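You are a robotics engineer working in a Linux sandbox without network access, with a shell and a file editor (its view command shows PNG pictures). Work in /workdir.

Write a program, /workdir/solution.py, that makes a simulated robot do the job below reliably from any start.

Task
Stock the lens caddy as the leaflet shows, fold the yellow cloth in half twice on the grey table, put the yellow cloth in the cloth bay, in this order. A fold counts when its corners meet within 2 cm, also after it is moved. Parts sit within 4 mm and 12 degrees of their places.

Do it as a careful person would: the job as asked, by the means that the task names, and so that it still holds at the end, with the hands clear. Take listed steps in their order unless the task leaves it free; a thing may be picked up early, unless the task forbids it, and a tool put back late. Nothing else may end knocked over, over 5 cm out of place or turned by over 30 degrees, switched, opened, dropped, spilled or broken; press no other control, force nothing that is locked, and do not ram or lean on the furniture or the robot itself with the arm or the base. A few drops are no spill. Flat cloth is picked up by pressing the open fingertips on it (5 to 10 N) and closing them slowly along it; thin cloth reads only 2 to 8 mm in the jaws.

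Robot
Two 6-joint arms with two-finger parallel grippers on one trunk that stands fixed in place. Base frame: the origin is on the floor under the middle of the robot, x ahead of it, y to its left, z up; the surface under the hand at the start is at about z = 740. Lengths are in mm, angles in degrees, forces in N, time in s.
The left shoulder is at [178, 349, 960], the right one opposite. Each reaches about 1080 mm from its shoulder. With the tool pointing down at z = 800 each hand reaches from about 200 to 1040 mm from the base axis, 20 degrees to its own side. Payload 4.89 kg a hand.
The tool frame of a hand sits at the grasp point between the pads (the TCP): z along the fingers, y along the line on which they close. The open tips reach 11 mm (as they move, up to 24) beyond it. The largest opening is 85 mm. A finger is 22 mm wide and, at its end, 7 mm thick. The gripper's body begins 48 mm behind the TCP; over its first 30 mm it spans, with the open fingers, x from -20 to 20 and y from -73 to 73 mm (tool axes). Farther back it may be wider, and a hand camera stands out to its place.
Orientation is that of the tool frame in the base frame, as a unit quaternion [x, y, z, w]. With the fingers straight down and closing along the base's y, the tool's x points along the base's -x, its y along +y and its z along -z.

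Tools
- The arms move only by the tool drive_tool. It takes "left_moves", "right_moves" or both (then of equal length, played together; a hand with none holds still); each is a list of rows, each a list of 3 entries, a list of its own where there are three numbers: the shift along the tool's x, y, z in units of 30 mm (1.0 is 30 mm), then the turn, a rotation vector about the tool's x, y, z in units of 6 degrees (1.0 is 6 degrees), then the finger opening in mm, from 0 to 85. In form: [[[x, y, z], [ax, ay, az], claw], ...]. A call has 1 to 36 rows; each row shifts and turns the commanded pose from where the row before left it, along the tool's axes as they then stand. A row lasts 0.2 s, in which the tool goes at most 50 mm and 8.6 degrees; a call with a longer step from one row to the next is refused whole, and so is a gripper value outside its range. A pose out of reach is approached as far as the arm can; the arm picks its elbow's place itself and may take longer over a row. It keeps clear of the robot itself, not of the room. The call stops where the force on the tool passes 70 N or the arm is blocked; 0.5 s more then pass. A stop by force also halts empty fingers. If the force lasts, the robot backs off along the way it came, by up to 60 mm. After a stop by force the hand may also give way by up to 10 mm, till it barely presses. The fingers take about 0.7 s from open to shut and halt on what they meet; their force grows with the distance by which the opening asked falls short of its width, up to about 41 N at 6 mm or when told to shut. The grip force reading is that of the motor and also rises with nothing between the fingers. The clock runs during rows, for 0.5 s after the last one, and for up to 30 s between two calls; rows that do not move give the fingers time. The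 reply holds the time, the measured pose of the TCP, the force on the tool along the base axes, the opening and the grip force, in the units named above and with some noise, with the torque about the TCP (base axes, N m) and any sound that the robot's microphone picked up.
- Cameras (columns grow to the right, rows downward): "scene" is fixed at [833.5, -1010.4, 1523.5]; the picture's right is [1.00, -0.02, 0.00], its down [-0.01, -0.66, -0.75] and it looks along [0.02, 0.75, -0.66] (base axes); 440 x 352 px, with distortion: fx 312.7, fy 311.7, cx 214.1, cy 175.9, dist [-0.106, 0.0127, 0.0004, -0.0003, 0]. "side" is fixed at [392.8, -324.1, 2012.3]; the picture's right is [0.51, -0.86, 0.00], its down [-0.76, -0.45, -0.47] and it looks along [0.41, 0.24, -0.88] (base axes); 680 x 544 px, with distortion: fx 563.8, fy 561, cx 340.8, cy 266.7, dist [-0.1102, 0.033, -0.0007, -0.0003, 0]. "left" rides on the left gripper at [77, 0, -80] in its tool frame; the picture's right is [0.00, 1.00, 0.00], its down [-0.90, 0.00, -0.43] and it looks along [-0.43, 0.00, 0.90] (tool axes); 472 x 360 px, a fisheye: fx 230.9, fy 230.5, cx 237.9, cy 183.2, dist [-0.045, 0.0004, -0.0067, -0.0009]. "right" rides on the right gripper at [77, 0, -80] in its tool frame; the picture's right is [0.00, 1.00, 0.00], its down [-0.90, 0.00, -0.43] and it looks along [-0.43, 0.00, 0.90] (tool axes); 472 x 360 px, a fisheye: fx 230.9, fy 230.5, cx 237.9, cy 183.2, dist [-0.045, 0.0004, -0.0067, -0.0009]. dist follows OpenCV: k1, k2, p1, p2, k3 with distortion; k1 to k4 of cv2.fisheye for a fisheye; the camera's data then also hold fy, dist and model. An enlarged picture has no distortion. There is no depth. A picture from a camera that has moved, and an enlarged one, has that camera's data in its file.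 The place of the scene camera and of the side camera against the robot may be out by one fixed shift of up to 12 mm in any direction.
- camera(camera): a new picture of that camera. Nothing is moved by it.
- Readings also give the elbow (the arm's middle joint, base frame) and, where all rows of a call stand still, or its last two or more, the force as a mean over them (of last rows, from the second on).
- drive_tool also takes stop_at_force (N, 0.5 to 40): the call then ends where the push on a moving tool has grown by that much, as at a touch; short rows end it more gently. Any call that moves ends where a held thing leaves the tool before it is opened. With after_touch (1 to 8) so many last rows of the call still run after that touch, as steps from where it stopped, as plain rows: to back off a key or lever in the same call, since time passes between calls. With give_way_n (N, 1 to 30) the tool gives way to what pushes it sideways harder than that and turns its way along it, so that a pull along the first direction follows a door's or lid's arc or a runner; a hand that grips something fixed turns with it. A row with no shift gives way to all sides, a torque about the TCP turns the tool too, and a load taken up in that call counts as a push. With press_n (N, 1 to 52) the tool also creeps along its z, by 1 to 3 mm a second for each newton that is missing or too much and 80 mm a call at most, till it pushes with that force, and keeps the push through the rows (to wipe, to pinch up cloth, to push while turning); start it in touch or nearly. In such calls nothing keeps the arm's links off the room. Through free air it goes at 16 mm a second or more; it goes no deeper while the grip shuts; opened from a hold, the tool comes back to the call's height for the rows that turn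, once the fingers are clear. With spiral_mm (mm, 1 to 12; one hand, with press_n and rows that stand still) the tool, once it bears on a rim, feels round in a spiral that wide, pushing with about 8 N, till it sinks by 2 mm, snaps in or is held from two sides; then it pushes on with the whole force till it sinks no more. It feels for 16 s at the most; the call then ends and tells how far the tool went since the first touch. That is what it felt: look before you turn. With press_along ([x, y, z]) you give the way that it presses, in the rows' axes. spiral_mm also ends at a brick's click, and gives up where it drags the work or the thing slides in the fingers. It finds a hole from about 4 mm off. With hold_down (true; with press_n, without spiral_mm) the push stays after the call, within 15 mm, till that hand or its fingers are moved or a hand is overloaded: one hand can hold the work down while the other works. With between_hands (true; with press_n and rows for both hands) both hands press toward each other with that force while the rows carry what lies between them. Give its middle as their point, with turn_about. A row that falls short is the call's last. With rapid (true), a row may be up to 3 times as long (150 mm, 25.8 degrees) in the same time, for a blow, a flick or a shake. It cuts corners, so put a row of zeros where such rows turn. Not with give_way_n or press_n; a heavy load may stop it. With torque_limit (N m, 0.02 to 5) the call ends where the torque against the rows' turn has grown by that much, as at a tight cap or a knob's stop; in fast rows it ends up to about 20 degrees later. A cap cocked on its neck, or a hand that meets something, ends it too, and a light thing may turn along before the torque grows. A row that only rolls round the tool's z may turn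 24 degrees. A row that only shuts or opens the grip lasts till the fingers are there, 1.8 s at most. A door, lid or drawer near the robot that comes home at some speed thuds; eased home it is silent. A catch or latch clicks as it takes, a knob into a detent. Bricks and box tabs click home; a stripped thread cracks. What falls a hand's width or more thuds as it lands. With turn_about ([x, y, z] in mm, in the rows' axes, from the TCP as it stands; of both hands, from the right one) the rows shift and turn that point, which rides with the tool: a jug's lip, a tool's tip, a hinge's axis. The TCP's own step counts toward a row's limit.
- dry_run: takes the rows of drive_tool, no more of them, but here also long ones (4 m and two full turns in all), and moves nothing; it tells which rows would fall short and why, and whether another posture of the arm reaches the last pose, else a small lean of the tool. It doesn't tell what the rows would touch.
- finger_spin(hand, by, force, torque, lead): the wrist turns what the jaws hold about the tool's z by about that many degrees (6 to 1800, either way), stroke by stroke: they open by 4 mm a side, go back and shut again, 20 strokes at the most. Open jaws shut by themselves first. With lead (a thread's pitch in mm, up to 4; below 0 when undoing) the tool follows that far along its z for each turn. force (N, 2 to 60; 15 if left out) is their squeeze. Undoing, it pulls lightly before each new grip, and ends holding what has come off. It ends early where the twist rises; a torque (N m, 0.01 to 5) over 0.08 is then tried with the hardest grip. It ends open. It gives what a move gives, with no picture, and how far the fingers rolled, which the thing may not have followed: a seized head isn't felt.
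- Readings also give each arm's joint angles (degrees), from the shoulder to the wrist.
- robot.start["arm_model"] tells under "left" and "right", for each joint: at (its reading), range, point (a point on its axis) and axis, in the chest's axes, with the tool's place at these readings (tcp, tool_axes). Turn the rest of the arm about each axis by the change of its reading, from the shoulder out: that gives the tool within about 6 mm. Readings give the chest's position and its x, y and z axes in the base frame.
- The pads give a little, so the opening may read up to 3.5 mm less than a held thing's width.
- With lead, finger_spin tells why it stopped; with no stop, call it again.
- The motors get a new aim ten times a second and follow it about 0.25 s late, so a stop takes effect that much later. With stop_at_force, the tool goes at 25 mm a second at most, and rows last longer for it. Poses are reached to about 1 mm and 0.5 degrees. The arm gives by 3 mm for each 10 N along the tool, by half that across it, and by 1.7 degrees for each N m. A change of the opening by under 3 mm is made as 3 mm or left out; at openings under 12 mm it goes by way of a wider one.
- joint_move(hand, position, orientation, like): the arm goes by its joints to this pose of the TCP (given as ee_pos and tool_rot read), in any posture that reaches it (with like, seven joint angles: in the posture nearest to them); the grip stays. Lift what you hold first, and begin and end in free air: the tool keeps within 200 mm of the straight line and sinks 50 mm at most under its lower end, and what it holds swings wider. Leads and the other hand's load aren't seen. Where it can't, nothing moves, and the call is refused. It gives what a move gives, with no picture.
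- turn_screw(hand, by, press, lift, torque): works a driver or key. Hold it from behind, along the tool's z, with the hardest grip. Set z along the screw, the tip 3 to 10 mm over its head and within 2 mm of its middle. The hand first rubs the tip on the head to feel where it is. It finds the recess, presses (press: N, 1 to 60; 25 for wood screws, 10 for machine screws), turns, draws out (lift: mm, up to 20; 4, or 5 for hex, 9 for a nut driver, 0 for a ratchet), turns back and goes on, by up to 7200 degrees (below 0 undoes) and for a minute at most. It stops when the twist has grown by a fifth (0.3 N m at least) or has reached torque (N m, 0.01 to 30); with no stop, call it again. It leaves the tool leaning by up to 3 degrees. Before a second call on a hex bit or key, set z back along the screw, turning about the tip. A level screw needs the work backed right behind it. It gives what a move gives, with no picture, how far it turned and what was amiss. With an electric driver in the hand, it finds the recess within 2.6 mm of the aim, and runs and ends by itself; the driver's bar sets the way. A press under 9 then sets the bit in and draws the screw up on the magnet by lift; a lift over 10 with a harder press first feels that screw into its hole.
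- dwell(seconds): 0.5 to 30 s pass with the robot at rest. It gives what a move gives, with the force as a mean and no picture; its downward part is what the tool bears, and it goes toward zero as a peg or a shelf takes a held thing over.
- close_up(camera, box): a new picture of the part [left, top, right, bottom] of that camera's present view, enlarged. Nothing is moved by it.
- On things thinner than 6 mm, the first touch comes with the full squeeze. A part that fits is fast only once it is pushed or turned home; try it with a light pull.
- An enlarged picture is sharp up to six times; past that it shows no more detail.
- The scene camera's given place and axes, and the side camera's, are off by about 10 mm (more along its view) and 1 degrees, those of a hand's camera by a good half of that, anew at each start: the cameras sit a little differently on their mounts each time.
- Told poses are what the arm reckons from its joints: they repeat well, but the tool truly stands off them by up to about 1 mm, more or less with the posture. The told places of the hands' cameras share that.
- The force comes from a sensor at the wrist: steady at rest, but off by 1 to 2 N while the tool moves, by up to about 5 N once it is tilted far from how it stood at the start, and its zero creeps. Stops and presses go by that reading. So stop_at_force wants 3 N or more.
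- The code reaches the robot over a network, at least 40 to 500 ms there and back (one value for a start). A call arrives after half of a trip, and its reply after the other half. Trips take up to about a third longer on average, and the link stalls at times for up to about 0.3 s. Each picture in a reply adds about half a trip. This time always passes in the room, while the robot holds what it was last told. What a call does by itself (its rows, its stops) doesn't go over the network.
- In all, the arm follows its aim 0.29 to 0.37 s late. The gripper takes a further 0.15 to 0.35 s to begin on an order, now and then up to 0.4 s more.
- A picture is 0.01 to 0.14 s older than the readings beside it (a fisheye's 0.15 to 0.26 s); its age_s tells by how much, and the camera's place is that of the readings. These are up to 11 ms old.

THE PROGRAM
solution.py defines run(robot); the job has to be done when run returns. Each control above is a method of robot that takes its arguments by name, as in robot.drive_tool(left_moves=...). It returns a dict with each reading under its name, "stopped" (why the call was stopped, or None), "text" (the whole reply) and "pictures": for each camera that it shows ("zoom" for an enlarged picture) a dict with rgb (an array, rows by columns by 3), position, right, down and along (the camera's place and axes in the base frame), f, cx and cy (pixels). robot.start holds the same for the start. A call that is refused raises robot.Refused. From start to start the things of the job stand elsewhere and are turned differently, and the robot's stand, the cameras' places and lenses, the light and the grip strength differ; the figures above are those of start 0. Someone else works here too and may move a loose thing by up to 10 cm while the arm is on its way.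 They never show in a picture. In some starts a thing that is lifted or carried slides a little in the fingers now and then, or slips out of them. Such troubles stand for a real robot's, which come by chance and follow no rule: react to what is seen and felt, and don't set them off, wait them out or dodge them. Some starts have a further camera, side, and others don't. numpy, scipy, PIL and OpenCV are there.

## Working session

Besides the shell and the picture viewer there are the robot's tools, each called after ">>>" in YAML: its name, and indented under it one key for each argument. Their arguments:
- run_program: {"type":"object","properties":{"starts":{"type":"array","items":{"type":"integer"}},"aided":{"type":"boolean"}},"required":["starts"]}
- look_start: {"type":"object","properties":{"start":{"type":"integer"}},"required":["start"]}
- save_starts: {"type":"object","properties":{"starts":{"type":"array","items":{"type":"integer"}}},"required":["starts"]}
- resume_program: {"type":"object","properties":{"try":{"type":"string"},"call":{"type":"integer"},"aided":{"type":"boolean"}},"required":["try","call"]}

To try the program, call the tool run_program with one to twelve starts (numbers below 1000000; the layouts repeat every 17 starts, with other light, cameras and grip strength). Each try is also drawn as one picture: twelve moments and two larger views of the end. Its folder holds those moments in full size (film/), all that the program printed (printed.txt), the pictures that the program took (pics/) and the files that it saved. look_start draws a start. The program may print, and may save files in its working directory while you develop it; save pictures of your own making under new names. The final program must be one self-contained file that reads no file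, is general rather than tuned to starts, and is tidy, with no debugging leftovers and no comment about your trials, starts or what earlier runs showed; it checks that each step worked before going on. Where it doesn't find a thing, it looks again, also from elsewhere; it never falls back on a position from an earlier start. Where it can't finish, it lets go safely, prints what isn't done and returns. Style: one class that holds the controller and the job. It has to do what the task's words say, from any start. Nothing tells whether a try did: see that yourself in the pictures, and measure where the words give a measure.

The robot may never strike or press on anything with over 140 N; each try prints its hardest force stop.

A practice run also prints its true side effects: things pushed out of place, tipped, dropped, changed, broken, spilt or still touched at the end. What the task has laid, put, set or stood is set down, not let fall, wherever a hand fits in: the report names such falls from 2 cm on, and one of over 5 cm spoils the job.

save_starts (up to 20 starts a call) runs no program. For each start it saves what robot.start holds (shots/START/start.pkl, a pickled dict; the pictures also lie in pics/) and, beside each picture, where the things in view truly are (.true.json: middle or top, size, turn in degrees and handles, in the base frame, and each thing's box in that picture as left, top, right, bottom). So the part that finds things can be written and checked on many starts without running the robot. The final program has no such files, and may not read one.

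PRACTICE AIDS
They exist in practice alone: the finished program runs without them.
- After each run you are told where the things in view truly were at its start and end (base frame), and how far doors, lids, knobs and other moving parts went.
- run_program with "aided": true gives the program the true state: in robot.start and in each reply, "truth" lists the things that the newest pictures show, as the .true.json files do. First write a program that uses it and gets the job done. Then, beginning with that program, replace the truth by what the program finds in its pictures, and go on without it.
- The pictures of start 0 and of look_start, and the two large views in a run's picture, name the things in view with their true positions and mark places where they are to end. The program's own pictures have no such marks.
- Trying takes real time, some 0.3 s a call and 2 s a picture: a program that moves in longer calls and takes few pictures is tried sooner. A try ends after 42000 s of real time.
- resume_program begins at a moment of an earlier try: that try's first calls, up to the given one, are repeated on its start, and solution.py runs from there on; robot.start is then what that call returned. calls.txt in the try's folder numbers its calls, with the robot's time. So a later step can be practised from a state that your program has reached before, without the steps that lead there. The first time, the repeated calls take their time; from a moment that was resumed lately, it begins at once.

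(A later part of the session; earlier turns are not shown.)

```bash
cd /workdir && cat src/70_spread.py src/75_fold.py src/80_job.py
```

```text
    # ------------------------------------------------------- spreading the cloth

    @staticmethod
    def footprint(*corners):
        """Points all over a shape that is symmetric about the x axis, from the corners of one half."""
        return np.array([[x, share * y, 0] for first, second in zip(corners, corners[1:])
                         for x, y in np.linspace(first, second, 6) for share in np.linspace(-1, 1, 7)])

    def holds_on(self, cloth):
        """Places by which the cloth could be taken up, one or two each, and how much they promise; the best first."""
        corners = self.vertices(cloth)
        for corner in corners:
            corner["used"] = any(np.linalg.norm(place[:2] - corner["place"]) < 60 for place in self.released)
        holds = [(0.12 + 0.3 * corner["trust"] - abs(corner["angle"] - 70) / 600 - 0.3 * corner["used"], [corner["place"]])
                 for corner in corners]
        ends = [(corner, dict(place=end, trust=0.0, clean=0.0, used=False)) for corner in corners for end in corner["ends"]]
        for one, other in [*combinations(corners, 2), *ends]:
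            span = np.linalg.norm(one["place"] - other["place"])
            straight = np.abs(self.mapped(cloth, "depth", np.linspace(one["place"], other["place"], 20))).max() < 16
            value = 0.2 * (one["trust"] + other["trust"]) + 0.15 * (one["clean"] + other["clean"])
            value += 0.25 * min(1.0, span / (CLOTH - 15)) - 0.6 * (one["used"] and other["used"])
            if span < 1.14 * CLOTH:
                value += 0.3 * one["trust"] * other["trust"] + 0.12 * straight
            if span > 135:
                holds.append((value, [one["place"], other["place"]]))
        self.note("corners", *[(c["place"].astype(int).tolist(), int(c["angle"]), round(float(c["clean"]), 1), round(float(c["trust"]), 1), self.dev_trust(c)) for c in corners])
        return sorted(((value + self.chance.normal(0, 0.04), places) for value, places in holds), key=lambda hold: -hold[0])

    def plan_hold(self, cloth, places):
        """The cost of pinching these places, the poses, and the heading behind which the cloth trails."""
        middle = np.mean(places, 0)
        way = self.unit(middle - cloth["middle"][:2] + [12, 0])
        if len(places) == 1:
            choices = [{"right": places[0]}, {"left": places[0]}]
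        else:
            line = self.unit(places[0] - places[1])
            way = way - (way @ line) * line
            choices = [dict(zip(HANDS, order)) for order in (places, places[::-1])
                       if (order[0] - order[1]) @ [0, 1] > -0.3 * np.linalg.norm(order[0] - order[1])]
        plans = []
        for choice in choices:
            options = {hand: self.corner_options(hand, cloth, place, -way) for hand, place in choice.items()}
            cost, poses = self.easiest(options, (0, HOVER), ARM_GAP + PINCH / 2)
            if len(choice) > 1:
                cost += abs(self.wrap(self.heading(choice["left"] - choice["right"]) - 100)) / 4
                cost += 40 * (self.wrap(self.heading(choice["left"] - choice["right"]) - self.heading(way)) < 0)
            plans.append((cost + 30 * ("right" not in choice), poses, self.heading(way)))
        return min(plans, key=lambda plan: plan[0])

    def off_line(self, heading, wanted):
        """How far the line from the right hand to the left would be from a wanted one, at this heading."""
        return abs(heading + self.wrap(90 * self.pinched["left"]["side"] + self.facing, 90) - self.facing - wanted)

    def lay_spread(self):
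        """Lays the cloth that hangs between both hands, over the table's edge if they face that way."""
        span = self.hold()[1]
        if self.pinched["left"]["side"] > 0:
            return self.lay_over_edge(np.interp(span, [200, 280], [235, 200]), span / 2 + 35, WORKPLACE)
        return self.lay(CLOTH, span / 2 + 25, lambda heading: self.off_line(heading, 90) / 1.5)

    def shake_out(self, cloth):
        """Takes the cloth up by its best corners and lays it out anew; returns the place near which it then lies."""
        best, poses = -np.inf, None
        for value, places in self.holds_on(cloth):
            if value > best + 0.02:
                cost, *plan = self.plan_hold(cloth, places)
                self.note("hold", value, cost, *[place.round() for place in places])
                if value - cost / 400 > best:
                    best, (poses, heading), anchor = value - cost / 400, plan, np.mean(places, 0)
        if poses is None:
            raise self.Unfinished("the cloth lies out of reach")
        laid = False
        if self.pinch(cloth, poses, heading, PINCH, anchor if len(poses) > 1 else None):
            middle, span = self.hold()
            self.cl("taken")
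            over = np.r_[(middle[:2] + cloth["middle"][:2]) / 2, TABLE_Z + 1.2 * CLOTH]
            if len(poses) == 1:
                laid = (self.bring((over, heading, 0), step=30.0)
                        and self.lay(1.3 * CLOTH, 20, lambda heading: abs(self.wrap(heading + 90)) / 3))
            else:
                square = min(heading + np.arange(-180, 181, 5), key=lambda heading: self.off_line(heading, 90))
                laid = (self.bring((over - 100 * UP, heading, span), (over, square, span), step=30.0, rest=3)
                        and self.stretch(1.36 * CLOTH) and self.dev_hang()
                        and self.lay_spread())
        if not self.pinched:
            return cloth["middle"]
        self.note("laid", laid, *[self.width(hand) for hand in self.pinched])
        if laid:
            self.released, self.missed = [self.tips(hand) for hand in self.pinched], []
        return self.unpinch(True) - self.turn(self.facing).apply([120 * laid, 0, 0])

    def rectangle(self, cloth):
        """The middle and the half sides, as vectors, of the least rectangle round the cloth; the short side first."""
        corners = cv2.boxPoints(cv2.minAreaRect(cloth["outline"].astype(np.float32))).astype(float)
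        return corners.mean(0), *sorted([(corners[1] - corners[0]) / 2, (corners[2] - corners[1]) / 2], key=np.linalg.norm)

    def quadrangle(self, cloth):
        """The cloth's four outermost points in turn, beginning with the ends of a long side."""
        _, short, long = (self.unit(way) for way in self.rectangle(cloth))
        reach = cloth["outline"] @ np.array([short - long, short + long, long - short, -long - short]).T
        return np.array([cloth["outline"][far > far.max() - 1.5].mean(0) for far in reach.T])

    def flaw(self, cloth):
        """By how many mm the cloth misses lying flat with its four corners out."""
        corners = self.quadrangle(cloth)
        sides = np.linalg.norm(corners - np.roll(corners, 1, 0), axis=1)
        diagonals = np.linalg.norm(corners[:2] - corners[2:], axis=1)
        bows = np.abs(self.mapped(cloth, "depth", np.linspace(corners, np.roll(corners, 1, 0), 20)))
        self.note("flaw", sides.round(), diagonals.round(), bows.max(0).round(), cloth["area"], np.percentile(cloth["height"][cloth["depth"] > 5], [10, 50, 90, 99]))
        return max(np.abs(sides - CLOTH).max(), abs(np.linalg.norm(diagonals) - 2 * CLOTH), bows.max())

    def stroke(self, strokes):
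        """Sets the shut fingertips of one hand or both on the cloth and slides them, each from a place by a shift.

        Tells whether they could get there.
        """
        options = {hand: [option for askew in range(-90, 91, 30) for option in
                          self.pinch_options(place, self.bearing(hand, place) + askew, 0.0, abs(askew) / 30)]
                   for hand, (place, _) in strokes.items()}
        shifts = {hand: np.r_[shift, 0, 0, 0, 0] for hand, (_, shift) in strokes.items()}
        options = {hand: [(cost, pose) for cost, pose in options[hand]
                          if any(self.allowed(hand, [(cost, pose + shifts[hand])], (0,)))] for hand in strokes}
        poses = self.easiest(options, (0, HOVER))[1]
        if poses is None:
            return False
        middle = np.mean([pose[:3] for pose in poses.values()], 0)
        self.opening.update({hand: 0.0 for hand in poses})
        if not (self.assemble({hand: self.outside(hand, pose, middle, HOVER) for hand, pose in poses.items()})
                and self.sweep_to({hand: [self.raised(pose, 18)] for hand, pose in poses.items()}, step=25.0)):
            return False
        self.move({hand: [self.raised(pose, 1)] for hand, pose in poses.items()}, step=5.0, stop_at_force=3)
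        self.drive({hand: self.still(hand, 4) for hand in poses}, press_n=4)
        self.move({hand: [self.pose(hand) + shifts[hand]] for hand in poses}, step=2.5, rest=2, press_n=4)
        self.cl("drawn")
        self.move({hand: [self.raised(self.pose(hand) - 3 * self.unit(shifts[hand]), 3)] for hand in poses}, step=0.8)
        self.move({hand: [self.raised(self.pose(hand), HOVER)] for hand in poses}, step=20.0)
        return True

    def true_up(self, cloth):
        """Draws the flat cloth out along its shorter diagonal till it is square; returns its map."""
        for _ in range(3):
            corners = self.quadrangle(cloth)
            diagonals = np.linalg.norm(corners[:2] - corners[2:], axis=1)
            if np.ptp(diagonals) < 8:
                break
            left, right = sorted(corners[diagonals.argmin()::2], key=lambda end: -end[1])
            line, by = self.unit(left - right), np.ptp(diagonals) / 4 + 3.5
            self.note("iron", diagonals, by)
            self.stroke(dict(left=(left - 28 * line, by * line), right=(right + 28 * line, -by * line)))
            cloth = self.find_cloth(cloth["middle"])
        return cloth

    def spread(self, near):
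        """Lays the cloth out anew till it lies flat and square; returns its map."""
        cloth, tries = self.find_cloth(near), 0
        while True:
            tolerance = np.interp(tries, [3, 8], [15, 24])
            if self.flaw(cloth) < tolerance:
                cloth = self.true_up(cloth)
                if self.flaw(cloth) < tolerance + 4:
                    return cloth
            if self.lays == MOST_LAYS or self.dev_late():
                raise self.Unfinished("the cloth could not be laid flat")
            tries, self.lays = tries + 1, self.lays + 1
            cloth = self.find_cloth(self.shake_out(cloth))

    # ------------------------------------------------- folding it and stowing it

    def halve(self, cloth, places, opening, half, width, lane):
        """Folds the cloth by lifting it at two places on the line of the fold and laying both halves out together.

        It is laid as near as can be to the y given as lane.
        Returns the place near which it then lies, and the side (1 is left) on which the first of
        the places ends; that is 0 unless the fold was laid as planned.
        """
        middle, depth = np.mean(places, 0), half - opening / 2
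        plans = [self.easiest({hand: self.ridge_options(hand, place, middle - place, opening)
                               for hand, place in zip(HANDS, places[::side])}, (0, HOVER, depth + 25)) + (side,)
                 for side in (1, -1) if side * self.unit(places[0] - places[1])[1] > -0.3]
        _, poses, side = min(plans, key=lambda plan: plan[0])
        self.note("halve", [plan[0] for plan in plans], side, *(poses or {}).values())
        folded = False
        if poses is not None:
            heading = self.heading(side * (places[0] - places[1])) - 90
            # The half ahead comes to lie below and has the longer way round the fingertips.
            back = np.r_[self.turn(heading).apply([-opening / 16, 0, 0]), 0, 0, 0]
            if self.pinch(cloth, {hand: pose + back for hand, pose in poses.items()}, self.wrap(heading), opening):
                middle, span = self.hold()
                self.cl("taken")
                folded = (self.bring((np.r_[middle[:2], TABLE_Z + depth + 40], self.facing, span + 3), step=16.0) and self.dev_hang()
                          and self.lay_over_edge(depth + 10, width / 2 + 5, [self.table[0][0] + 80, lane, TABLE_Z]))
                self.cl("placed")
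        if not self.pinched:
            return cloth["middle"], 0
        return self.unpinch(False) - [depth / 2, 0, 0], side * folded

    def fold_across(self, cloth):
        """Folds the flat cloth in half by the middles of two opposite edges."""
        corners = self.quadrangle(cloth)
        middles = (corners + np.roll(corners, 1, 0)) / 2
        ends = max(middles[::2], middles[1::2], key=lambda ends: abs(ends[0, 1] - ends[1, 1]))
        line = self.unit(ends[0] - ends[1])
        return self.halve(cloth, [ends[0] - 22 * line, ends[1] + 22 * line], 40.0, CLOTH / 2, CLOTH, FOLDING_LANE)

    def fold_again(self, cloth):
        """Folds the strip in half, along the line midway between the corners of its open side, which is the near one."""
        corners = self.quadrangle(cloth)
        near, far = sorted([corners[:2], corners[2:]], key=lambda side: side[:, 0].mean())
        line = self.unit(near[0] - near[1])[::-1] * [1, -1]
        inside = near.mean(0) + np.arange(-30, CLOTH)[:, None] * line * np.sign(line[0])
        inside = inside[self.mapped(cloth, "depth", inside) > 0]
        lane = max(self.in_caddy(BAY_MIDDLE)[1] - 230, 2 * FOLDING_LANE)
        return self.halve(cloth, [inside[22], inside[-18]], 60.0, np.linalg.norm(near[0] - near[1]) / 2, len(inside), lane)

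    def misfit(self, cloth, sides):
        """By how many mm the folded cloth's outline misses a rectangle with these sides."""
        _, short, long = self.rectangle(cloth)
        seen = 2 * np.linalg.norm([short, long], axis=1)
        gaps = (seen.prod() - cloth["area"] * CLOTH ** 2) / seen.sum()
        self.note("misfit", seen, gaps, cloth["area"])
        return max(np.abs(seen - sides).max(), 2 * gaps)

    def way_into_bay(self, start, heading):
        """The stations along which the folded cloth, trailing the hand, is drawn over a wall and into the bay."""
        middle = self.in_caddy(BAY_MIDDLE * [1, 1, 0])
        footprint = self.footprint((15, CLOTH / 4), (-95, CLOTH / 4))
        t = np.linspace(0, 1, 25)[1:, None]
        weights = np.hstack([(1 - t) ** 3, 3 * t * (1 - t) ** 2, 3 * t ** 2 * (1 - t), t ** 3])
        plans = []
        for way, lead, run in product(self.caddy[1].apply(AROUND[[0, 3, 4]]), range(30, 280, 40), range(30, 280, 40)):
            curve = weights @ [start, start + self.turn(heading).apply([lead, 0, 0]), middle - (140 + run) * way, middle - 140 * way]
            places = np.vstack([curve + LOW * UP, [middle + ahead * way + up * UP for ahead, up in OVER_WALL]])
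            tail, headings = start - self.turn(heading).apply([60, 0, 0]), [heading]
            for place in places * [1, 1, 0] + TABLE_Z * UP:
                tail = place - 60 * self.unit(place - tail)
                headings.append(self.wrap(self.heading(place - tail), headings[-1]))
            room = min(self.leeway(place + self.turn(at).apply(footprint)).min() for place, at in zip(curve[2::3], headings[3::3]))
            strides = np.linalg.norm(np.diff(curve, axis=0), axis=1)
            bend = np.abs(np.diff(headings[1:len(curve) + 1]) / strides).max()
            askew = abs(self.wrap(headings[len(curve)] - self.heading(way)))
            plans.append((3 * max(0, 8 - room) + askew + 25 * bend + strides.sum() / 25,
                          [(place, at, 0) for place, at in zip(places, headings[1:])]))
        cost, stations = min(plans, key=lambda plan: plan[0])
        self.note("way into bay", cost, *[np.r_[station[0], station[1]] for station in stations[2::7]])
        return stations[2:len(t):3] + stations[len(t):]

    def stow(self, cloth):
        """Takes the folded cloth by its last fold, the far side, and draws it into the bay; tells whether it got there."""
        opening = self.dev_scoop
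        middle, short, long = self.rectangle(cloth)
        way = self.unit(max(short, -short, long, -long, key=lambda side: self.unit(side)[0]))
        line, heading = middle + np.arange(CLOTH)[:, None] * way, self.heading(way)
        place = line[self.mapped(cloth, "depth", line) > 0][-1] - (opening / 2 - 10) * way
        stations = self.way_into_bay(np.r_[place - opening / 2 * way, TABLE_Z], heading)
        plans = []
        for hand, twist in product(HANDS, (-90, 90)):
            yaw = self.wrap(heading + twist, self.bearing(hand, place))
            cost, poses = self.easiest({hand: self.pinch_options(place, yaw, opening)}, (0, HOVER))
            grips = {hand: dict(side=0, twist=yaw - heading, pitch=0)}
            plans.append((cost + np.mean([self.stance(*station, grips)[0] for station in stations]), poses))
        cost, poses = min(plans, key=lambda plan: plan[0])
        self.note("stow", *[plan[0] for plan in plans])
        stowed = cost < np.inf and self.pinch(cloth, poses, heading, opening, middle)
        if stowed:
            self.cl("taken")
            stowed = self.bring(*stations[:-len(OVER_WALL)], step=12.0) and self.dev_hang() and self.bring(*stations[-len(OVER_WALL):], step=10.0, rest=2)
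            self.cl("placed")
        if self.pinched:
            self.unpinch(False)
        return stowed

    def snug(self, cloth, side, by):
        """Slides the stowed cloth's corners, which lie behind and on one side, against the walls, which evens them up."""
        axes = self.caddy[1].apply(AROUND[[0, 1, 3, 4]])[:, :2]
        picks = [np.argmax(axes @ way[:2]) for way in self.turn(self.facing).apply([[-1, 0, 0], [0, side, 0]])]
        middle = self.in_caddy(BAY_MIDDLE)[:2]
        outline = (cloth["outline"] - middle) @ axes[picks].T
        reach = outline[outline.sum(1) > outline.sum(1).max() - 45].max(0)
        gaps = np.tile(BAY_HALF, 2)[picks] - reach
        self.note("snug", gaps, by)
        stroke = middle + (reach - self.dev_lever) @ axes[picks], (gaps + by) @ axes[picks]
        return any(self.stroke({hand: stroke}) for hand in HANDS)

    # ----------------------------------------------------------------- the job

    def prepare(self):
        """Finds the table and the things on it, and how both hands' cameras sit."""
        self.find_table()
        self.find_things()
        for _ in range(2):
            self.park(WORKER)
            if self.calibrate(OTHER[WORKER]):
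                break
            self.park(OTHER[WORKER])
            self.find_things()
        self.park(OTHER[WORKER])

    def stock_caddy(self):
        """Puts every part that isn't in its hole there, in the leaflet's order."""
        for name in PARTS:
            self.stock(name)

    def survey_room(self):
        """Brings the map of the table up to date; returns the place near which the cloth lies, or None."""
        pictures = self.overview("right")
        self.leaflet = self.spot_leaflet(pictures)
        self.map_room()
        points = self.spot_cloth(pictures)
        return np.median(points, 0) if len(points) else None

    def fold_and_stow(self):
        """Folds the cloth twice and puts it into the bay, beginning anew wherever a step has turned out badly."""
        near = self.survey_room()
        while True:
            near, side = self.fold_across(self.spread(near))
            cloth = self.find_cloth(near)
            self.pairs("fold1")
            if not side or self.misfit(cloth, [CLOTH / 2, CLOTH]) > 26:
                continue
            near, side = self.fold_again(cloth)
            self.park(OTHER[WORKER])
            if not self.check_caddy():
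                self.find_things()
            self.map_room()
            cloth = self.find_cloth(near)
            self.pairs("fold2")
            if not side or self.misfit(cloth, [CLOTH / 2, CLOTH / 2]) > 30:
                continue
            self.stowed = self.stow(cloth)
            near = self.in_caddy(BAY_MIDDLE)
            for by in (5, 8):
                cloth = self.find_cloth(near)
                self.pairs("stowed")
                if not self.stowed:
                    return
                self.snug(cloth, side, by)
            self.find_cloth(near)
            self.pairs("snug")
            return
```

```bash
cd /workdir && cat src/dev.py cx.py e15.py build.sh ed.py
```

```text
    # DEV ONLY
    logf = None
    count = 0
    def note(self, *a, picture=None, shape=None, body=None, image=None, marks=None):
        import time
        if Job.logf is None:
            Job.logf = open("log.txt", "w"); Job.t0 = time.time()
        def f(x):
            if isinstance(x, (float, np.floating)): return "%.2f" % x
            if isinstance(x, np.ndarray): return str(np.round(x.astype(float), 1).tolist()).replace(" ", "")
            return str(x)
        tag = ""
        if picture is not None or image is not None:
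            Job.count += 1; tag = "n%03d" % Job.count
            im = image if image is not None else picture["rgb"].copy()
            im = np.ascontiguousarray(im)
            if shape is not None and body is not None:
                pts, _, _ = shape(picture, body)
                for u in self.project(picture, body[0] + body[1].apply(pts)):
                    if np.abs(u).max() < 5000: cv2.circle(im, (int(u[0] * 16), int(u[1] * 16)), 10, (255, 0, 255), -1, cv2.LINE_AA, 4)
            if marks is not None:
                for u in self.project(picture, np.asarray(marks, float).reshape(-1, 3)):
                    if np.abs(u).max() < 5000: cv2.circle(im, (int(u[0]), int(u[1])), 3, (255, 0, 0), 1)
            cv2.imwrite(tag + "_" + str(a[0]).replace(" ", "_")[:20] + ".jpg", im[..., ::-1], [1, 92])
        print("%5.0f %6.1f c%d" % (time.time() - Job.t0, self.now["time_s"], getattr(self.robot, "calls", 0)), tag, *map(f, a), file=Job.logf, flush=True)
    def keep(self, name, data):
        import pickle
        def slim(x):
            if isinstance(x, dict): return {k: slim(v) for k, v in x.items() if k not in ("tone", "hsv", "open") and not isinstance(k, tuple)}
            if isinstance(x, (list, tuple)): return [slim(v) for v in x]
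            return x
        Job.count += 1
        pickle.dump(slim(data), open("k%03d_%s.pkl" % (Job.count, name), "wb"))
    def truth(self, name):
        return getattr(self.robot, "seen", {}).get(name)


class Counted:
    def __init__(s, r):
        s.r, s.calls, s.start, s.Refused, s.seen = r, 0, r.start, r.Refused, {}
        s.take(r.start)
    def take(s, out):
        for t in out.get("truth") or []: s.seen[t["name"]] = t
    def __getattr__(s, k):
        def call(**kw):
            s.calls += 1; out = getattr(s.r, k)(**kw); s.take(out); return out
        return call



def _cl(s, tag=''):
    c = s.truth('yellow cloth')
    if not c: return None
    q = np.array(c['own_corners'])
    s.note('CL', tag, q.astype(int).tolist(), c['top_z'], c['lies_open'], 'sides', np.linalg.norm(q - np.roll(q, 1, 0), axis=1).round(), 'diag', np.linalg.norm(q[:2] - q[2:], axis=1).round())
    return q
def _shot(s, tag, centre, size=420, cams=('scene', 'side')):
    for cam in cams:
        c = s.robot.start['pictures'].get(cam)
        if c is None: continue
        c = s.mounted(c, np.zeros(6)); u = s.project(c, np.array(centre, float)); k = size / 2 * c['f'] / np.linalg.norm(centre - c['eye'])
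        H, W = c['rgb'].shape[:2]
        try: r = s.robot.close_up(camera=cam, box=[int(max(0, u[0] - k)), int(max(0, u[1] - k)), int(min(W, u[0] + k)), int(min(H, u[1] + k))])
        except s.robot.Refused: continue
        s.note(tag + '_' + cam, image=r['pictures']['zoom']['rgb'])
def _hang(s): s.cl('hang'); s.note('widths', s.width('left'), s.width('right')); return True
Job.cl, Job.shot, Job.dev_hang, Job.dev_laid = _cl, _shot, _hang, lambda s: s.cl('laid')
def _setup(s):
    tb = s.truth('grey table'); tc = np.array(tb.get('top', tb.get('centre')))[:2]
    s.table = np.array([tc - [242, 585], tc + [242, 585]]); cd = s.truth('lens caddy')
    s.caddy = np.r_[cd['centre'][:2], TABLE_Z], s.turn(cd['yaw'])
    s.parts = {n: (np.r_[s.truth(n)['centre'][:2], TABLE_Z], Rotation.identity()) for n in PARTS if s.truth(n)}
    s.leaflet = np.r_[tc + [47, -370], TABLE_Z]; s.map_room()
Job.dev_setup = _setup
def _tq(s): return np.array(s.truth('yellow cloth')['own_corners'], float)
def _shake(s, way, amp, n, rows=1):
    out = {}
    for h in s.pinched:
        d = s.attitude(s.pose(h)).inv().apply(np.array(way, float) * amp) / 30
        row = lambda k: [(k * d / rows).tolist(), [0, 0, 0], 0.0]
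        out[h] = [row(.5)] * rows + ([row(-1)] * rows + [row(1)] * rows) * n + [row(-.5)] * rows + [row(0)] * 6
    s.drive(out, rapid=True)
def _flip(s):
    s.facing += 180; s.pinched = {h: (-side, tw - 180, p) for h, (side, tw, p) in s.pinched.items()}
def _view(s, tag):
    c = s.see_cloth(np.array(s.truth('yellow cloth')['centre'])); return c, s.cl('STATE ' + tag)
Job.tq, Job.dev_shake, Job.dev_flip, Job.view = _tq, _shake, _flip, _view
KEEP = 'pinched facing opening mount skews grey table caddy parts stocked free clutter heap'.split()
def _save(s, **more):
    s.now = s.robot.dwell(seconds=0.5)
    import pickle
    pickle.dump({**{k: getattr(s, k) for k in KEEP}, **more}, open('state_%.1f.pkl' % s.now['time_s'], 'wb')); s.note('SAVED')
def _load(s):
    import pickle, glob
    fs = sorted(f for dt in (0, -.1, -.2, -.3, -.4, -.5, -.6, -.7, -.8, -.9, -1.0) for f in glob.glob('/workdir/runs/*_start%d/state_%.1f.pkl' % (s.S, s.robot.t0 + dt)))
    if not fs: return False
    for k, v in pickle.load(open(fs[-1], 'rb')).items(): setattr(s, k, v)
    s.note('LOADED', fs[-1]); return True
Job.save, Job.load = _save, _load
def _free(s, corners):
    q = s.cl('look'); s.note('free corners', *corners, 'err', *[(q[np.linalg.norm(q[:, :2] - c, axis=1).argmin()] - np.r_[c, 740]) for c in corners])
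Job.dev_free = _free
Job.dev_tag = ''
def _trust(s, corner):
    return int(np.linalg.norm(s.tq()[:, :2] - corner['place'], axis=1).min()) if s.truth('yellow cloth') else -1
Job.dev_trust = _trust
def _pairs(s, tag):
    if not s.truth('yellow cloth'): return
    q = s.tq(); d = np.linalg.norm(q[:, None] - q, axis=-1)
    s.note('PAIRS', tag, 'ab %d cd %d | ad %d bc %d | ac %d bd %d' % (d[0, 1], d[2, 3], d[0, 3], d[1, 2], d[0, 2], d[1, 3]))
Job.pairs = _pairs
Job.dev_scoop, Job.dev_lever, Job.dev_limit = 55.0, 50.0, 1e9
Job.dev_late = lambda s: s.now['time_s'] > s.dev_limit

def run(robot):
    import os, re, pickle, json, glob
    r = Counted(robot)
    m = re.search(r'start(\d+)', os.getcwd()); S = int(m.group(1)) if m else -1
    resumed = 'arm_model' not in robot.start or robot.start.get('time_s', 0) > 1
    if resumed:
        now = robot.start; r.t0 = now.get('time_s', 0)
        if S < 0:
            S = FORCE_START
        r.start = pickle.load(open('/workdir/shots/%d/start.pkl' % (S % 17), 'rb'))
        seen = {}
        for f in glob.glob('/workdir/shots/%d/pics/*.true.json' % (S % 17)):
            for t in json.load(open(f))['things']: seen[t['name']] = t
        r.seen = {**seen, **r.seen}
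    s = Job(r); s.S = S; s.resumed = resumed
    if resumed:
        s.now = now if 'left_ee_pos' in now else r.dwell(seconds=0.5)
        s.opening = {h: (0.0 if s.width(h) < 12 else float(min(85, round(s.width(h))))) for h in HANDS}
    s.note('cwd', os.getcwd(), resumed, list(robot.start)[:8])
    try: main(s)
    except Job.Unfinished as e: s.note('UNFINISHED', e)
    except Exception as e:
        import traceback; s.note('CRASH', traceback.format_exc())
FORCE_START = 2
STARTS = [34, 35, 36, 37, 39, 40, 42, 43, 45, 46, 47, 49]
def main(s):
    k = STARTS.index(s.S) if s.S in STARTS else 0
    Job.dev_scoop = (55.0, 44.0)[k % 2]; Job.dev_lever = (45.0, 62.0)[(k // 2) % 2]
    s.prepare(); s.stock_caddy(); s.note('STOCKED', len(s.stocked), s.now['time_s'])
    Job.dev_limit = s.now['time_s'] + 480
    s.fold_and_stow(); s.note('END')
#!/bin/bash
# dev build: ./build.sh main.py
cd /workdir; cat src/[0-9]*.py src/dev.py > lib.py; cat lib.py $1 > solution.py; python3 -m py_compile solution.py && date
import re
def sub(f,a,b):
    f='/workdir/src/'+f; s=open(f).read(); assert s.count(a)==1,(f,a,s.count(a)); open(f,'w').write(s.replace(a,b))
def cut(name):
    """remove a method from whichever file has it; returns (file, position)"""
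    import glob
    for f in glob.glob('/workdir/src/[0-9]*.py'):
        s=open(f).read(); m=re.search(r'(    @staticmethod\n)?    def '+name+r'\(.*?\n\n(?=    (def |@|# -)|\Z)',s,re.S)
        if m: open(f,'w').write(s[:m.start()]+s[m.end():]); return f,m.start()
    raise KeyError(name)
def put(name,text):
    f,i=cut(name); s=open(f).read(); open(f,'w').write(s[:i]+text.strip('\n')+'\n\n'+s[i:])
```

```bash
cd /workdir && cat t45.py t44.py dec.py | head -120; for d in runs/042_start*; do echo "$d lays=$(grep -c ' laid ' $d/log.txt) $(grep PAIRS $d/log.txt | awk '{printf "%s:%s/%s|%s/%s|%s/%s ", $5,$7,$9,$12,$14,$17,$19}') end=$(tail -1 $d/log.txt | cut -c1-90)"; done
```

```text
from t44 import *
j=job(0); last=None
def ordered(j,c):
    Q=j.quadrangle(c); m=Q.mean(0); Q=Q[np.argsort(np.arctan2(*(Q-m).T[::-1]))]   # near-right, far-right, far-left, near-left
    return Q
def bands(j,c,Q):
    inner=np.median(c['height'][c['depth']>35]); out=[]
    g=c['grid'][...,:2]; band=(c['depth']>6)&(c['depth']<22)
    mids=(Q+np.roll(Q,-1,0))/2; who=np.linalg.norm(g[...,None,:]-mids,axis=-1).argmin(-1)
    return np.array([np.clip(c['height'][band&(who==k)]-inner,-3,10).mean() for k in range(4)])
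if __name__=='__main__':
  for c in maps(sys.argv[1:]):
    if c['area']<0.75: continue
    if last is not None and np.abs(last-c['q']).max()<2: continue
    last=c['q']; Q=ordered(j,c); sides=np.linalg.norm(Q-np.roll(Q,-1,0),axis=1); dg=np.linalg.norm(Q[:2]-Q[2:],axis=1)
    k=np.linalg.norm(Q[:,None]-c['q'][:,:2],axis=-1).argmin(1); off=(c['q'][k,:2]-Q)
    bows=np.abs(j.mapped(c,'depth',np.linspace(Q,np.roll(Q,-1,0),20))).max(0)
    print(c['f'][5:22],'A%.2f'%c['area'],'R,F,L,N',(sides-250).round().astype(int),'dg',(dg-354).round().astype(int),'bow',bows.round().astype(int),'h',bands(j,c,Q).round(1),'| nr,fr,fl,nl',*['%s%d,%d,%d'%('abcd'[i],*o,c['q'][i,2]-740) for i,o in zip(k,off)])
# cache maps of all kept cloth states -> /tmp/maps.pkl
from t24 import *
import os
def build(f):
    j,ps,d=ld(f); t=d['t']; j.caddy=np.array([0,5000,740.]),Rotation.identity()
    q=np.array(t['own_corners'],float)
    if t.get('top_z') and q[:,2].min()>743.5 and np.ptp(q[:,0])<90: j.ground=lambda p:744.
    c=j.trace(ps[0],d['low'],d['high'])
    if c is None: return None
    c['height']=j.relief(ps,c['grid']).astype(np.float32); c['q']=q; c['f']=f; c['t']=t
    c['shade']=j.sample(ps[0]['tone'],j.project(ps[0],c['grid']))[...,:2].mean(-1).astype(np.float32)
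    c['grid']=c['grid'].astype(np.float32)
    return c
def maps(pats,again=False):
    out=[]; os.makedirs('/tmp/maps',exist_ok=True)
    for p in pats:
        for f in sorted(glob.glob(f'runs/{p}/k*_cloth.pkl')):
            o='/tmp/maps/'+f[5:].replace('/','_')
            if again or not os.path.exists(o):
                d=pickle.load(open(f,'rb'))
                if not d.get('t') or not isinstance(d['p'],list) or 'low' not in d: continue
                pickle.dump(build(f),open(o,'wb'))
            c=pickle.load(open(o,'rb'))
            if c: out.append(c)
    return out
if __name__=='__main__': print(len(maps(sys.argv[1:],True)))
# dec.py RUN starts : corner offsets stage by stage from the last flat state on
import re,sys,numpy as np
np.set_printoptions(linewidth=200)
for S in sys.argv[2:]:
    L=[l[13:].split(None,1)[1].strip() for l in open(f'/workdir/runs/{sys.argv[1]}_start{S}/log.txt') if len(l[13:].split())>1 and re.match(r'\s*\d+\s+[\d.]+ c',l)]
    st=[i for i,l in enumerate(L) if l.startswith('halve')]
    if not st: continue
    print('==',S); k=max(i for i in range(st[0]) if L[i].startswith('CL STATE')); fold=0
    for l in L[k:]:
        if l.startswith('pinched'): print('   grip',*re.findall(r'\] (\d+\.\d+)',l)); fold+=1
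        if not l.startswith('CL'): continue
        tag=l[3:l.index('[')].strip(); q=np.array(eval(l[l.index('[['):l.index(']]')+2]),float); d=np.linalg.norm(q[:,None]-q,axis=-1)
        if d.max()<120: print('   %-10s max %2d'%(tag,d.max()),*['%s%s'%(n,(p-q.mean(0)).round().astype(int).tolist()) for n,p in zip('abcd',q)])
        elif np.sort(d.ravel())[7]<60:
            P=[(0,1),(3,2)] if d[0,1]<d[0,3] else [(0,3),(1,2)]
            print('   %-10s'%tag,*['%s%s %s'%('abcd'[a],'abcd'[b],(q[a]-q[b]).astype(int).tolist()) for a,b in P])
        elif tag.startswith('STATE'): print('   %-10s'%tag,q.astype(int).tolist())
runs/042_start34 lays=8  end= 5101 1631.4 c698  UNFINISHED the cloth could not be laid flat
runs/042_start35 lays=3 fold1:3/5|251/251|251/251 fold2:3/5|251/251|251/251  end= 2802  965.4 c444  UNFINISHED the cloth could not be laid flat
runs/042_start36 lays=0  end=  705  334.9 c148  UNFINISHED the arms are in each other's way
runs/042_start37 lays=7 fold1:22/9|253/249|262/240 fold2:47/36|16/20|26/56  end= 5948 1903.0 c883  UNFINISHED the cloth could not be laid flat
runs/042_start39 lays=6 fold1:250/248|13/7|257/241 fold2:8/15|13/4|7/15 stowed:13/11|12/13|18/13 stowed:17/32|11/18|36/14 snug:22/31|13/15|36/20  end= 4444 1035.5 c522  END
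runs/042_start40 lays=3 fold1:254/246|11/5|256/244 fold2:3/9|13/5|9/10  end= 3324  885.6 c419  UNFINISHED the arms are in each other's way
runs/042_start42 lays=3 fold1:255/241|21/7|252/245 fold2:17/24|24/30|42/23 stowed:15/48|20/55|68/10 stowed:21/52|21/55|73/13 snug:26/51|21/50|72/16  end= 3692  925.7 c432  END
runs/042_start43 lays=4 fold1:5/15|256/250|254/252 fold2:5/6|8/7|8/8 stowed:5/2|6/7|4/8 stowed:3/2|23/24|25/22 snug:5/3|25/28|28/25  end= 4476 1074.9 c458  END
runs/042_start45 lays=5 fold1:13/3|242/253|243/252 fold2:21/3|11/13|11/15 stowed:18/26|22/6|16/29 stowed:15/30|39/19|22/44 snug:15/28|39/19|22/42  end= 4200 1055.1 c479  END
runs/042_start46 lays=8  end= 4107 1174.1 c638  UNFINISHED the cloth could not be laid flat
runs/042_start47 lays=7  end= 4072 1355.1 c702  UNFINISHED the cloth could not be laid flat
runs/042_start49 lays=6 fold1:21/5|254/247|259/242 fold2:13/6|2/14|5/15  end= 4769 1144.4 c493  UNFINISHED the arms are in each other's way
```

```bash
cd /workdir && cat seq.py | head -40; python3 seq.py 042 9 34 46 47 39 37 49
```

```text
from devlib import *
import re,os
def load(f):
    d=pickle.load(open(f,'rb')); j=job(0)
    p=d['p']; p=p[0] if isinstance(p,list) else p; eye,axes=p['eye'],p['axes']; p=redevelop(j,p); p['eye'],p['axes']=eye,axes
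    return j,p,d['t']
def tiles(d,T=220,size=400,sel=None):
    log=open(d+'/log.txt').read(); out=[]
    fs=sorted(glob.glob(d+'/k*_cloth.pkl'))
    parts=re.split(r'CL (?:STATE|FOLD|CARRY)',log)[1:]
    for i,f in enumerate(fs):
        if sel and not sel(i,len(fs)): continue
        j,p,t=load(f); mid=np.r_[t['centre'][:2],742.]
        g=j.plane(mid-size/2,mid+size/2,size/T,742.); im=np.clip(j.sample(p['tone'],j.project(p,g))*175,0,255).astype(np.uint8).copy()
        P=lambda q:tuple(int(round(v)) for v in ((np.array(q[:2])-g[0,0,:2])*T/size)[::-1])
        for k,q in enumerate(t['own_corners']): cv2.circle(im,P(q),2,(255,0,0),-1); cv2.putText(im,'abcd'[k],P(np.array(q)+[-3,3,0]),0,.4,(200,0,0),1,cv2.LINE_AA)
        if i<len(parts):
            m=re.search(r'pinched (.*)',parts[i])
            if m:
                for h,pose,w in re.findall(r'(left|right) (\[\S*\]) \S* (\S+)',m.group(1)):
                    pose=np.array(eval(pose)); R=j.attitude(pose)
                    for sg in (1,-1): cv2.line(im,P(pose[:3]+R.apply([11,sg*17,23])),P(pose[:3]+R.apply([-11,sg*17,23])),(0,0,255) if h=='left' else (0,130,0),2)
                    cv2.putText(im,w[:3],P(pose[:3]+[6,-14,0]),0,.38,(0,0,0),1,cv2.LINE_AA)
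            m=re.search(r'stretched (\d+)',parts[i])
            if m: cv2.putText(im,'s'+m.group(1),(3,T-5),0,.45,(0,0,160),1,cv2.LINE_AA)
        cv2.putText(im,'%s.%d'%(d.split('start')[-1],i),(3,13),0,.45,(0,0,200),1,cv2.LINE_AA); out.append(im)
    return out
if __name__=='__main__':
    run,cols=sys.argv[1],int(sys.argv[2]); ims=[]
    for s in sys.argv[3:]:
        t=tiles(f'runs/{run}_start{s}')[:cols]; ims+=t+[t[0]*0]*(cols-len(t))
    grid(ims,cols)
```

View /tmp/a.png

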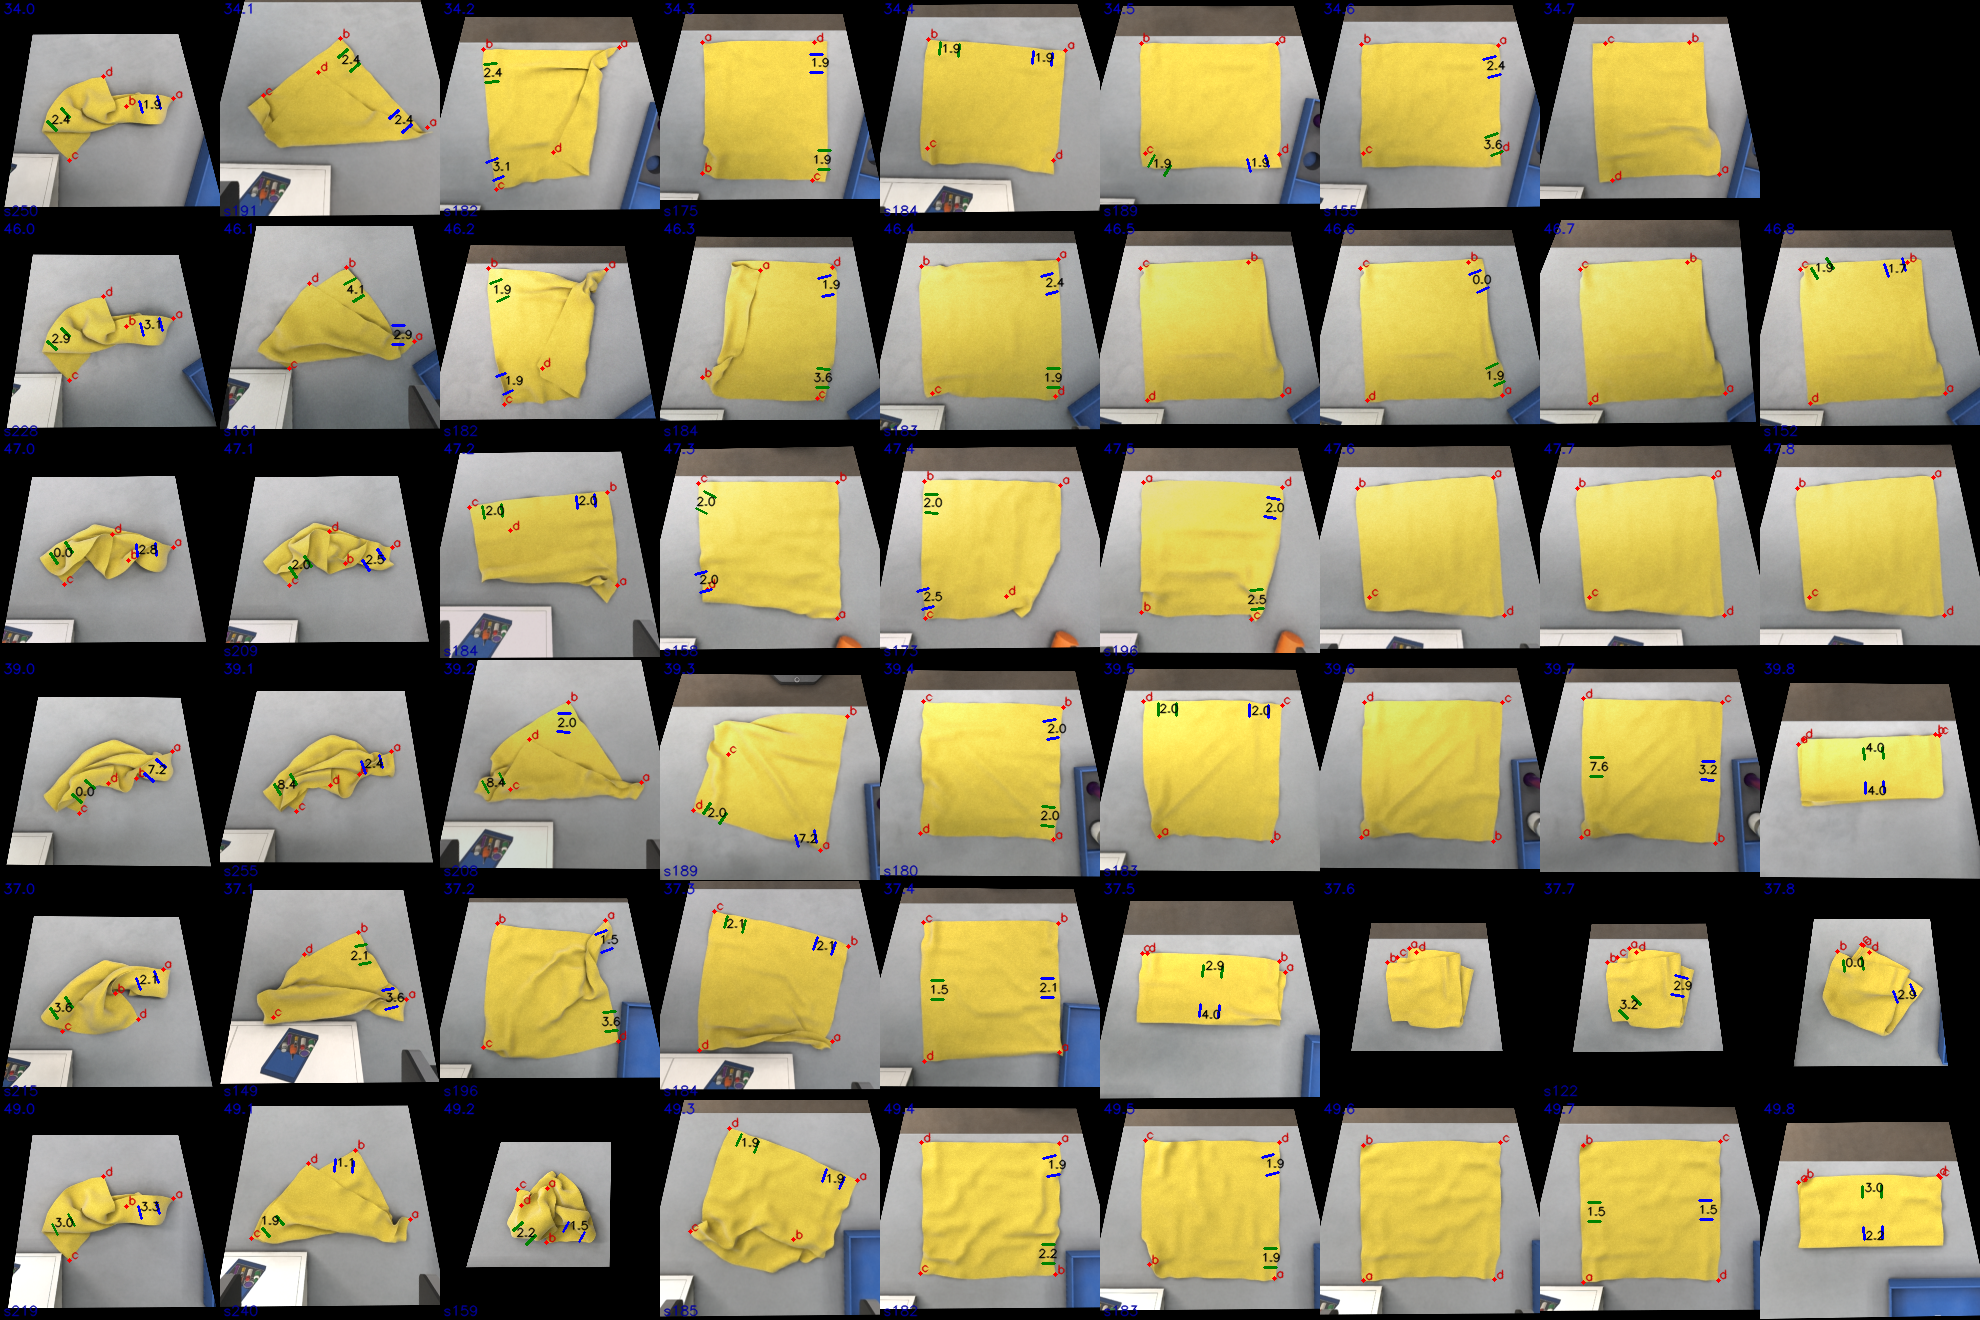

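```bash
cd /workdir && python3 dec.py 042 39 40 43 45 49 | cut -c1-130 | grep -v -e touch -e drawn | head -90
```

```text
== 39
   STATE      [[834, -208, 742], [845, 35, 741], [590, 48, 741], [583, -204, 741]]
   grip 3.20 7.60
   hang       ad [22, -11, -3] bc [9, -7, -8]
   placed     ad [9, -8, -5] bc [-2, -7, 0]
   opened     ad [9, -9, -5] bc [-1, -7, 0]
   STATE      ad [9, -9, -5] bc [-1, -7, 0]
   grip 4.00 4.00
   taken      ad [6, -12, -4] bc [5, 5, 0]
   hang       max 33 a[-4, -8, -12] b[14, 9, -4] c[-6, 10, 16] d[-5, -10, 0]
   placed     max 17 a[-5, -4, -1] b[0, 7, 1] c[-2, 5, 3] d[8, -8, -3]
   opened     max 15 a[-6, -2, 0] b[0, 6, 0] c[-2, 4, 2] d[8, -6, -2]
   STATE      max 15 a[-5, -2, 0] b[-1, 6, 0] c[-3, 4, 3] d[8, -6, -2]
   grip 9.20
   taken      max 16 a[-6, -2, 0] b[0, 6, 1] c[-2, 4, 2] d[8, -8, -2]
   hang       max 15 a[-2, -9, 0] b[-6, 2, 0] c[3, 4, 4] d[6, 4, -4]
   placed     max 18 a[0, -10, -1] b[-8, 1, 2] c[4, 8, 4] d[4, 2, -5]
   opened     max 17 a[0, -10, -1] b[-8, 1, 2] c[4, 7, 4] d[4, 1, -5]
   STATE      max 18 a[0, -10, -1] b[-8, 1, 2] c[4, 8, 4] d[4, 1, -5]
   STATE      max 36 a[-9, -12, 2] b[2, 2, 0] c[18, 12, -1] d[-12, -1, -1]
   STATE      max 36 a[-11, -12, 4] b[7, 0, 0] c[16, 12, -2] d[-13, 0, -2]
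== 40
   STATE      [[836, -395, 741], [829, -150, 741], [579, -153, 746], [583, -402, 742]]
   grip 4.30 2.20
   hang       ad [10, -5, -1] bc [5, -8, -5]
   placed     ad [5, -9, -3] bc [4, -3, -3]
   opened     ad [5, -10, -4] bc [3, -2, -4]
   STATE      ad [5, -10, -4] bc [3, -2, -4]
   grip 4.30 6.50
   taken      ad [3, -11, -3] bc [2, -2, -3]
   hang       max 23 a[6, -2, -11] b[0, 7, 0] c[-6, 5, 7] d[0, -9, 3]
   placed     max 14 a[-6, 2, -2] b[-3, 2, 0] c[0, -2, 4] d[8, -2, -2]
   opened     max 13 a[-5, 2, -2] b[-3, 2, 0] c[0, -2, 4] d[8, -2, -2]
   STATE      max 13 a[-6, 2, -2] b[-2, 1, 0] c[0, -2, 4] d[8, -2, -2]
   grip 4.00
   taken      max 29 a[-10, 5, -2] b[-8, 4, 2] c[14, -11, 0] d[4, 1, -2]
   hang       max 35 a[-8, -11, -2] b[-6, -8, 4] c[16, 16, -2] d[-2, 3, -2]
   placed     max 40 a[-4, -8, 5] b[-4, -8, 8] c[14, 24, -9] d[-5, -9, -3]
   opened     max 40 a[-4, -8, 4] b[-4, -8, 8] c[14, 25, -8] d[-5, -9, -4]
== 43
   STATE      [[736, 385, 744], [483, 400, 739], [480, 150, 753], [725, 139, 742]]
   grip 4.50 2.10
   hang       ab [2, 7, -5] dc [12, 7, -22]
   placed     ab [-1, 4, -3] dc [-9, -1, -13]
   opened     ab [-1, 4, -3] dc [-8, -2, -13]
   STATE      ab [-1, 4, -3] dc [-8, -2, -13]
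   grip 4.50 6.60
   taken      ab [-1, 4, -3] dc [-7, -5, -14]
   hang       max 28 a[6, 6, -5] b[4, 12, 9] c[0, -15, 2] d[-10, -4, -6]
   placed     max 10 a[-3, 4, -1] b[0, 3, 4] c[4, -1, -2] d[-1, -6, -1]
   opened     max  8 a[-3, 2, -1] b[0, 2, 3] c[4, 0, -2] d[0, -4, -1]
   STATE      max  8 a[-3, 3, -1] b[0, 2, 3] c[4, -1, -2] d[-1, -5, -1]
   grip 3.80
   taken      max  9 a[-3, 3, -1] b[0, 3, 4] c[4, -2, -2] d[-1, -5, -1]
   hang       max  8 a[-4, -1, -1] b[-2, 1, 4] c[4, 1, -2] d[4, -2, -1]
   placed     max  8 a[-2, -1, -1] b[-3, 0, 4] c[2, 0, -2] d[4, 0, -1]
   opened     max  8 a[-2, 0, -1] b[-3, 0, 4] c[2, 0, -2] d[4, 0, -1]
   STATE      max  8 a[-2, 0, -1] b[-3, 0, 4] c[2, 0, -2] d[4, 0, -1]
   STATE      max 25 a[12, -4, -1] b[12, -3, 2] c[-12, 3, -1] d[-10, 3, 0]
   STATE      max 28 a[12, -6, -1] b[12, -4, 4] c[-14, 6, -1] d[-11, 4, -1]
== 45
   STATE      [[535, -440, 744], [785, -443, 742], [781, -194, 741], [535, -197, 742]]
   grip 2.00 1.70
   hang       ab [-15, 6, 3] dc [-1, -5, 2]
   placed     ab [-7, 10, 6] dc [5, 0, 1]
   opened     ab [-7, 10, 7] dc [3, -1, 2]
   STATE      ab [-7, 10, 6] dc [3, -1, 2]
   grip 3.20 2.90
   taken      ab [-7, 10, 6] dc [3, -1, 1]
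   hang       max 40 a[0, -24, 2] b[10, -4, -16] c[-2, 16, -2] d[-8, 12, 14]
   placed     max 22 a[7, -5, -6] b[-11, 7, -2] c[0, -1, 3] d[3, 0, 4]
   opened     max 21 a[7, -6, -5] b[-10, 6, -2] c[-1, -2, 3] d[3, 0, 4]
   STATE      max 21 a[7, -6, -5] b[-10, 6, -2] c[0, -2, 3] d[3, 0, 4]
   grip 5.20
   taken      max 30 a[3, -4, -5] b[-13, 8, -2] c[-4, 0, 4] d[14, -4, 4]
   hang       max 36 a[4, 0, -5] b[-14, -10, -1] c[-4, -5, 6] d[12, 16, 1]
   placed     max 31 a[2, -6, -8] b[-10, -4, 7] c[-3, -5, 7] d[11, 16, -5]
   opened     max 29 a[2, -6, -8] b[-10, -4, 6] c[-4, -5, 7] d[11, 14, -4]
   STATE      max 29 a[2, -6, -8] b[-10, -4, 6] c[-4, -5, 7] d[11, 14, -4]
   STATE      max 44 a[-12, -2, -9] b[-16, -2, 6] c[3, -6, 7] d[25, 11, -5]
   STATE      max 42 a[-12, -2, -8] b[-16, -1, 6] c[4, -6, 6] d[24, 10, -4]
== 49
   STATE      [[841, -401, 745], [593, -401, 757], [586, -153, 741], [838, -157, 741]]
   grip 1.50 1.50
   hang       ab [11, -8, 0] dc [6, -8, -6]
   placed     ab [7, -12, -15] dc [-2, -5, 0]
   opened     ab [7, -12, -16] dc [-3, -5, 0]
   STATE      ab [7, -12, -16] dc [-3, -5, 0]
   grip 2.20 3.00
   taken      ab [0, -9, -15] dc [8, 8, 0]
```

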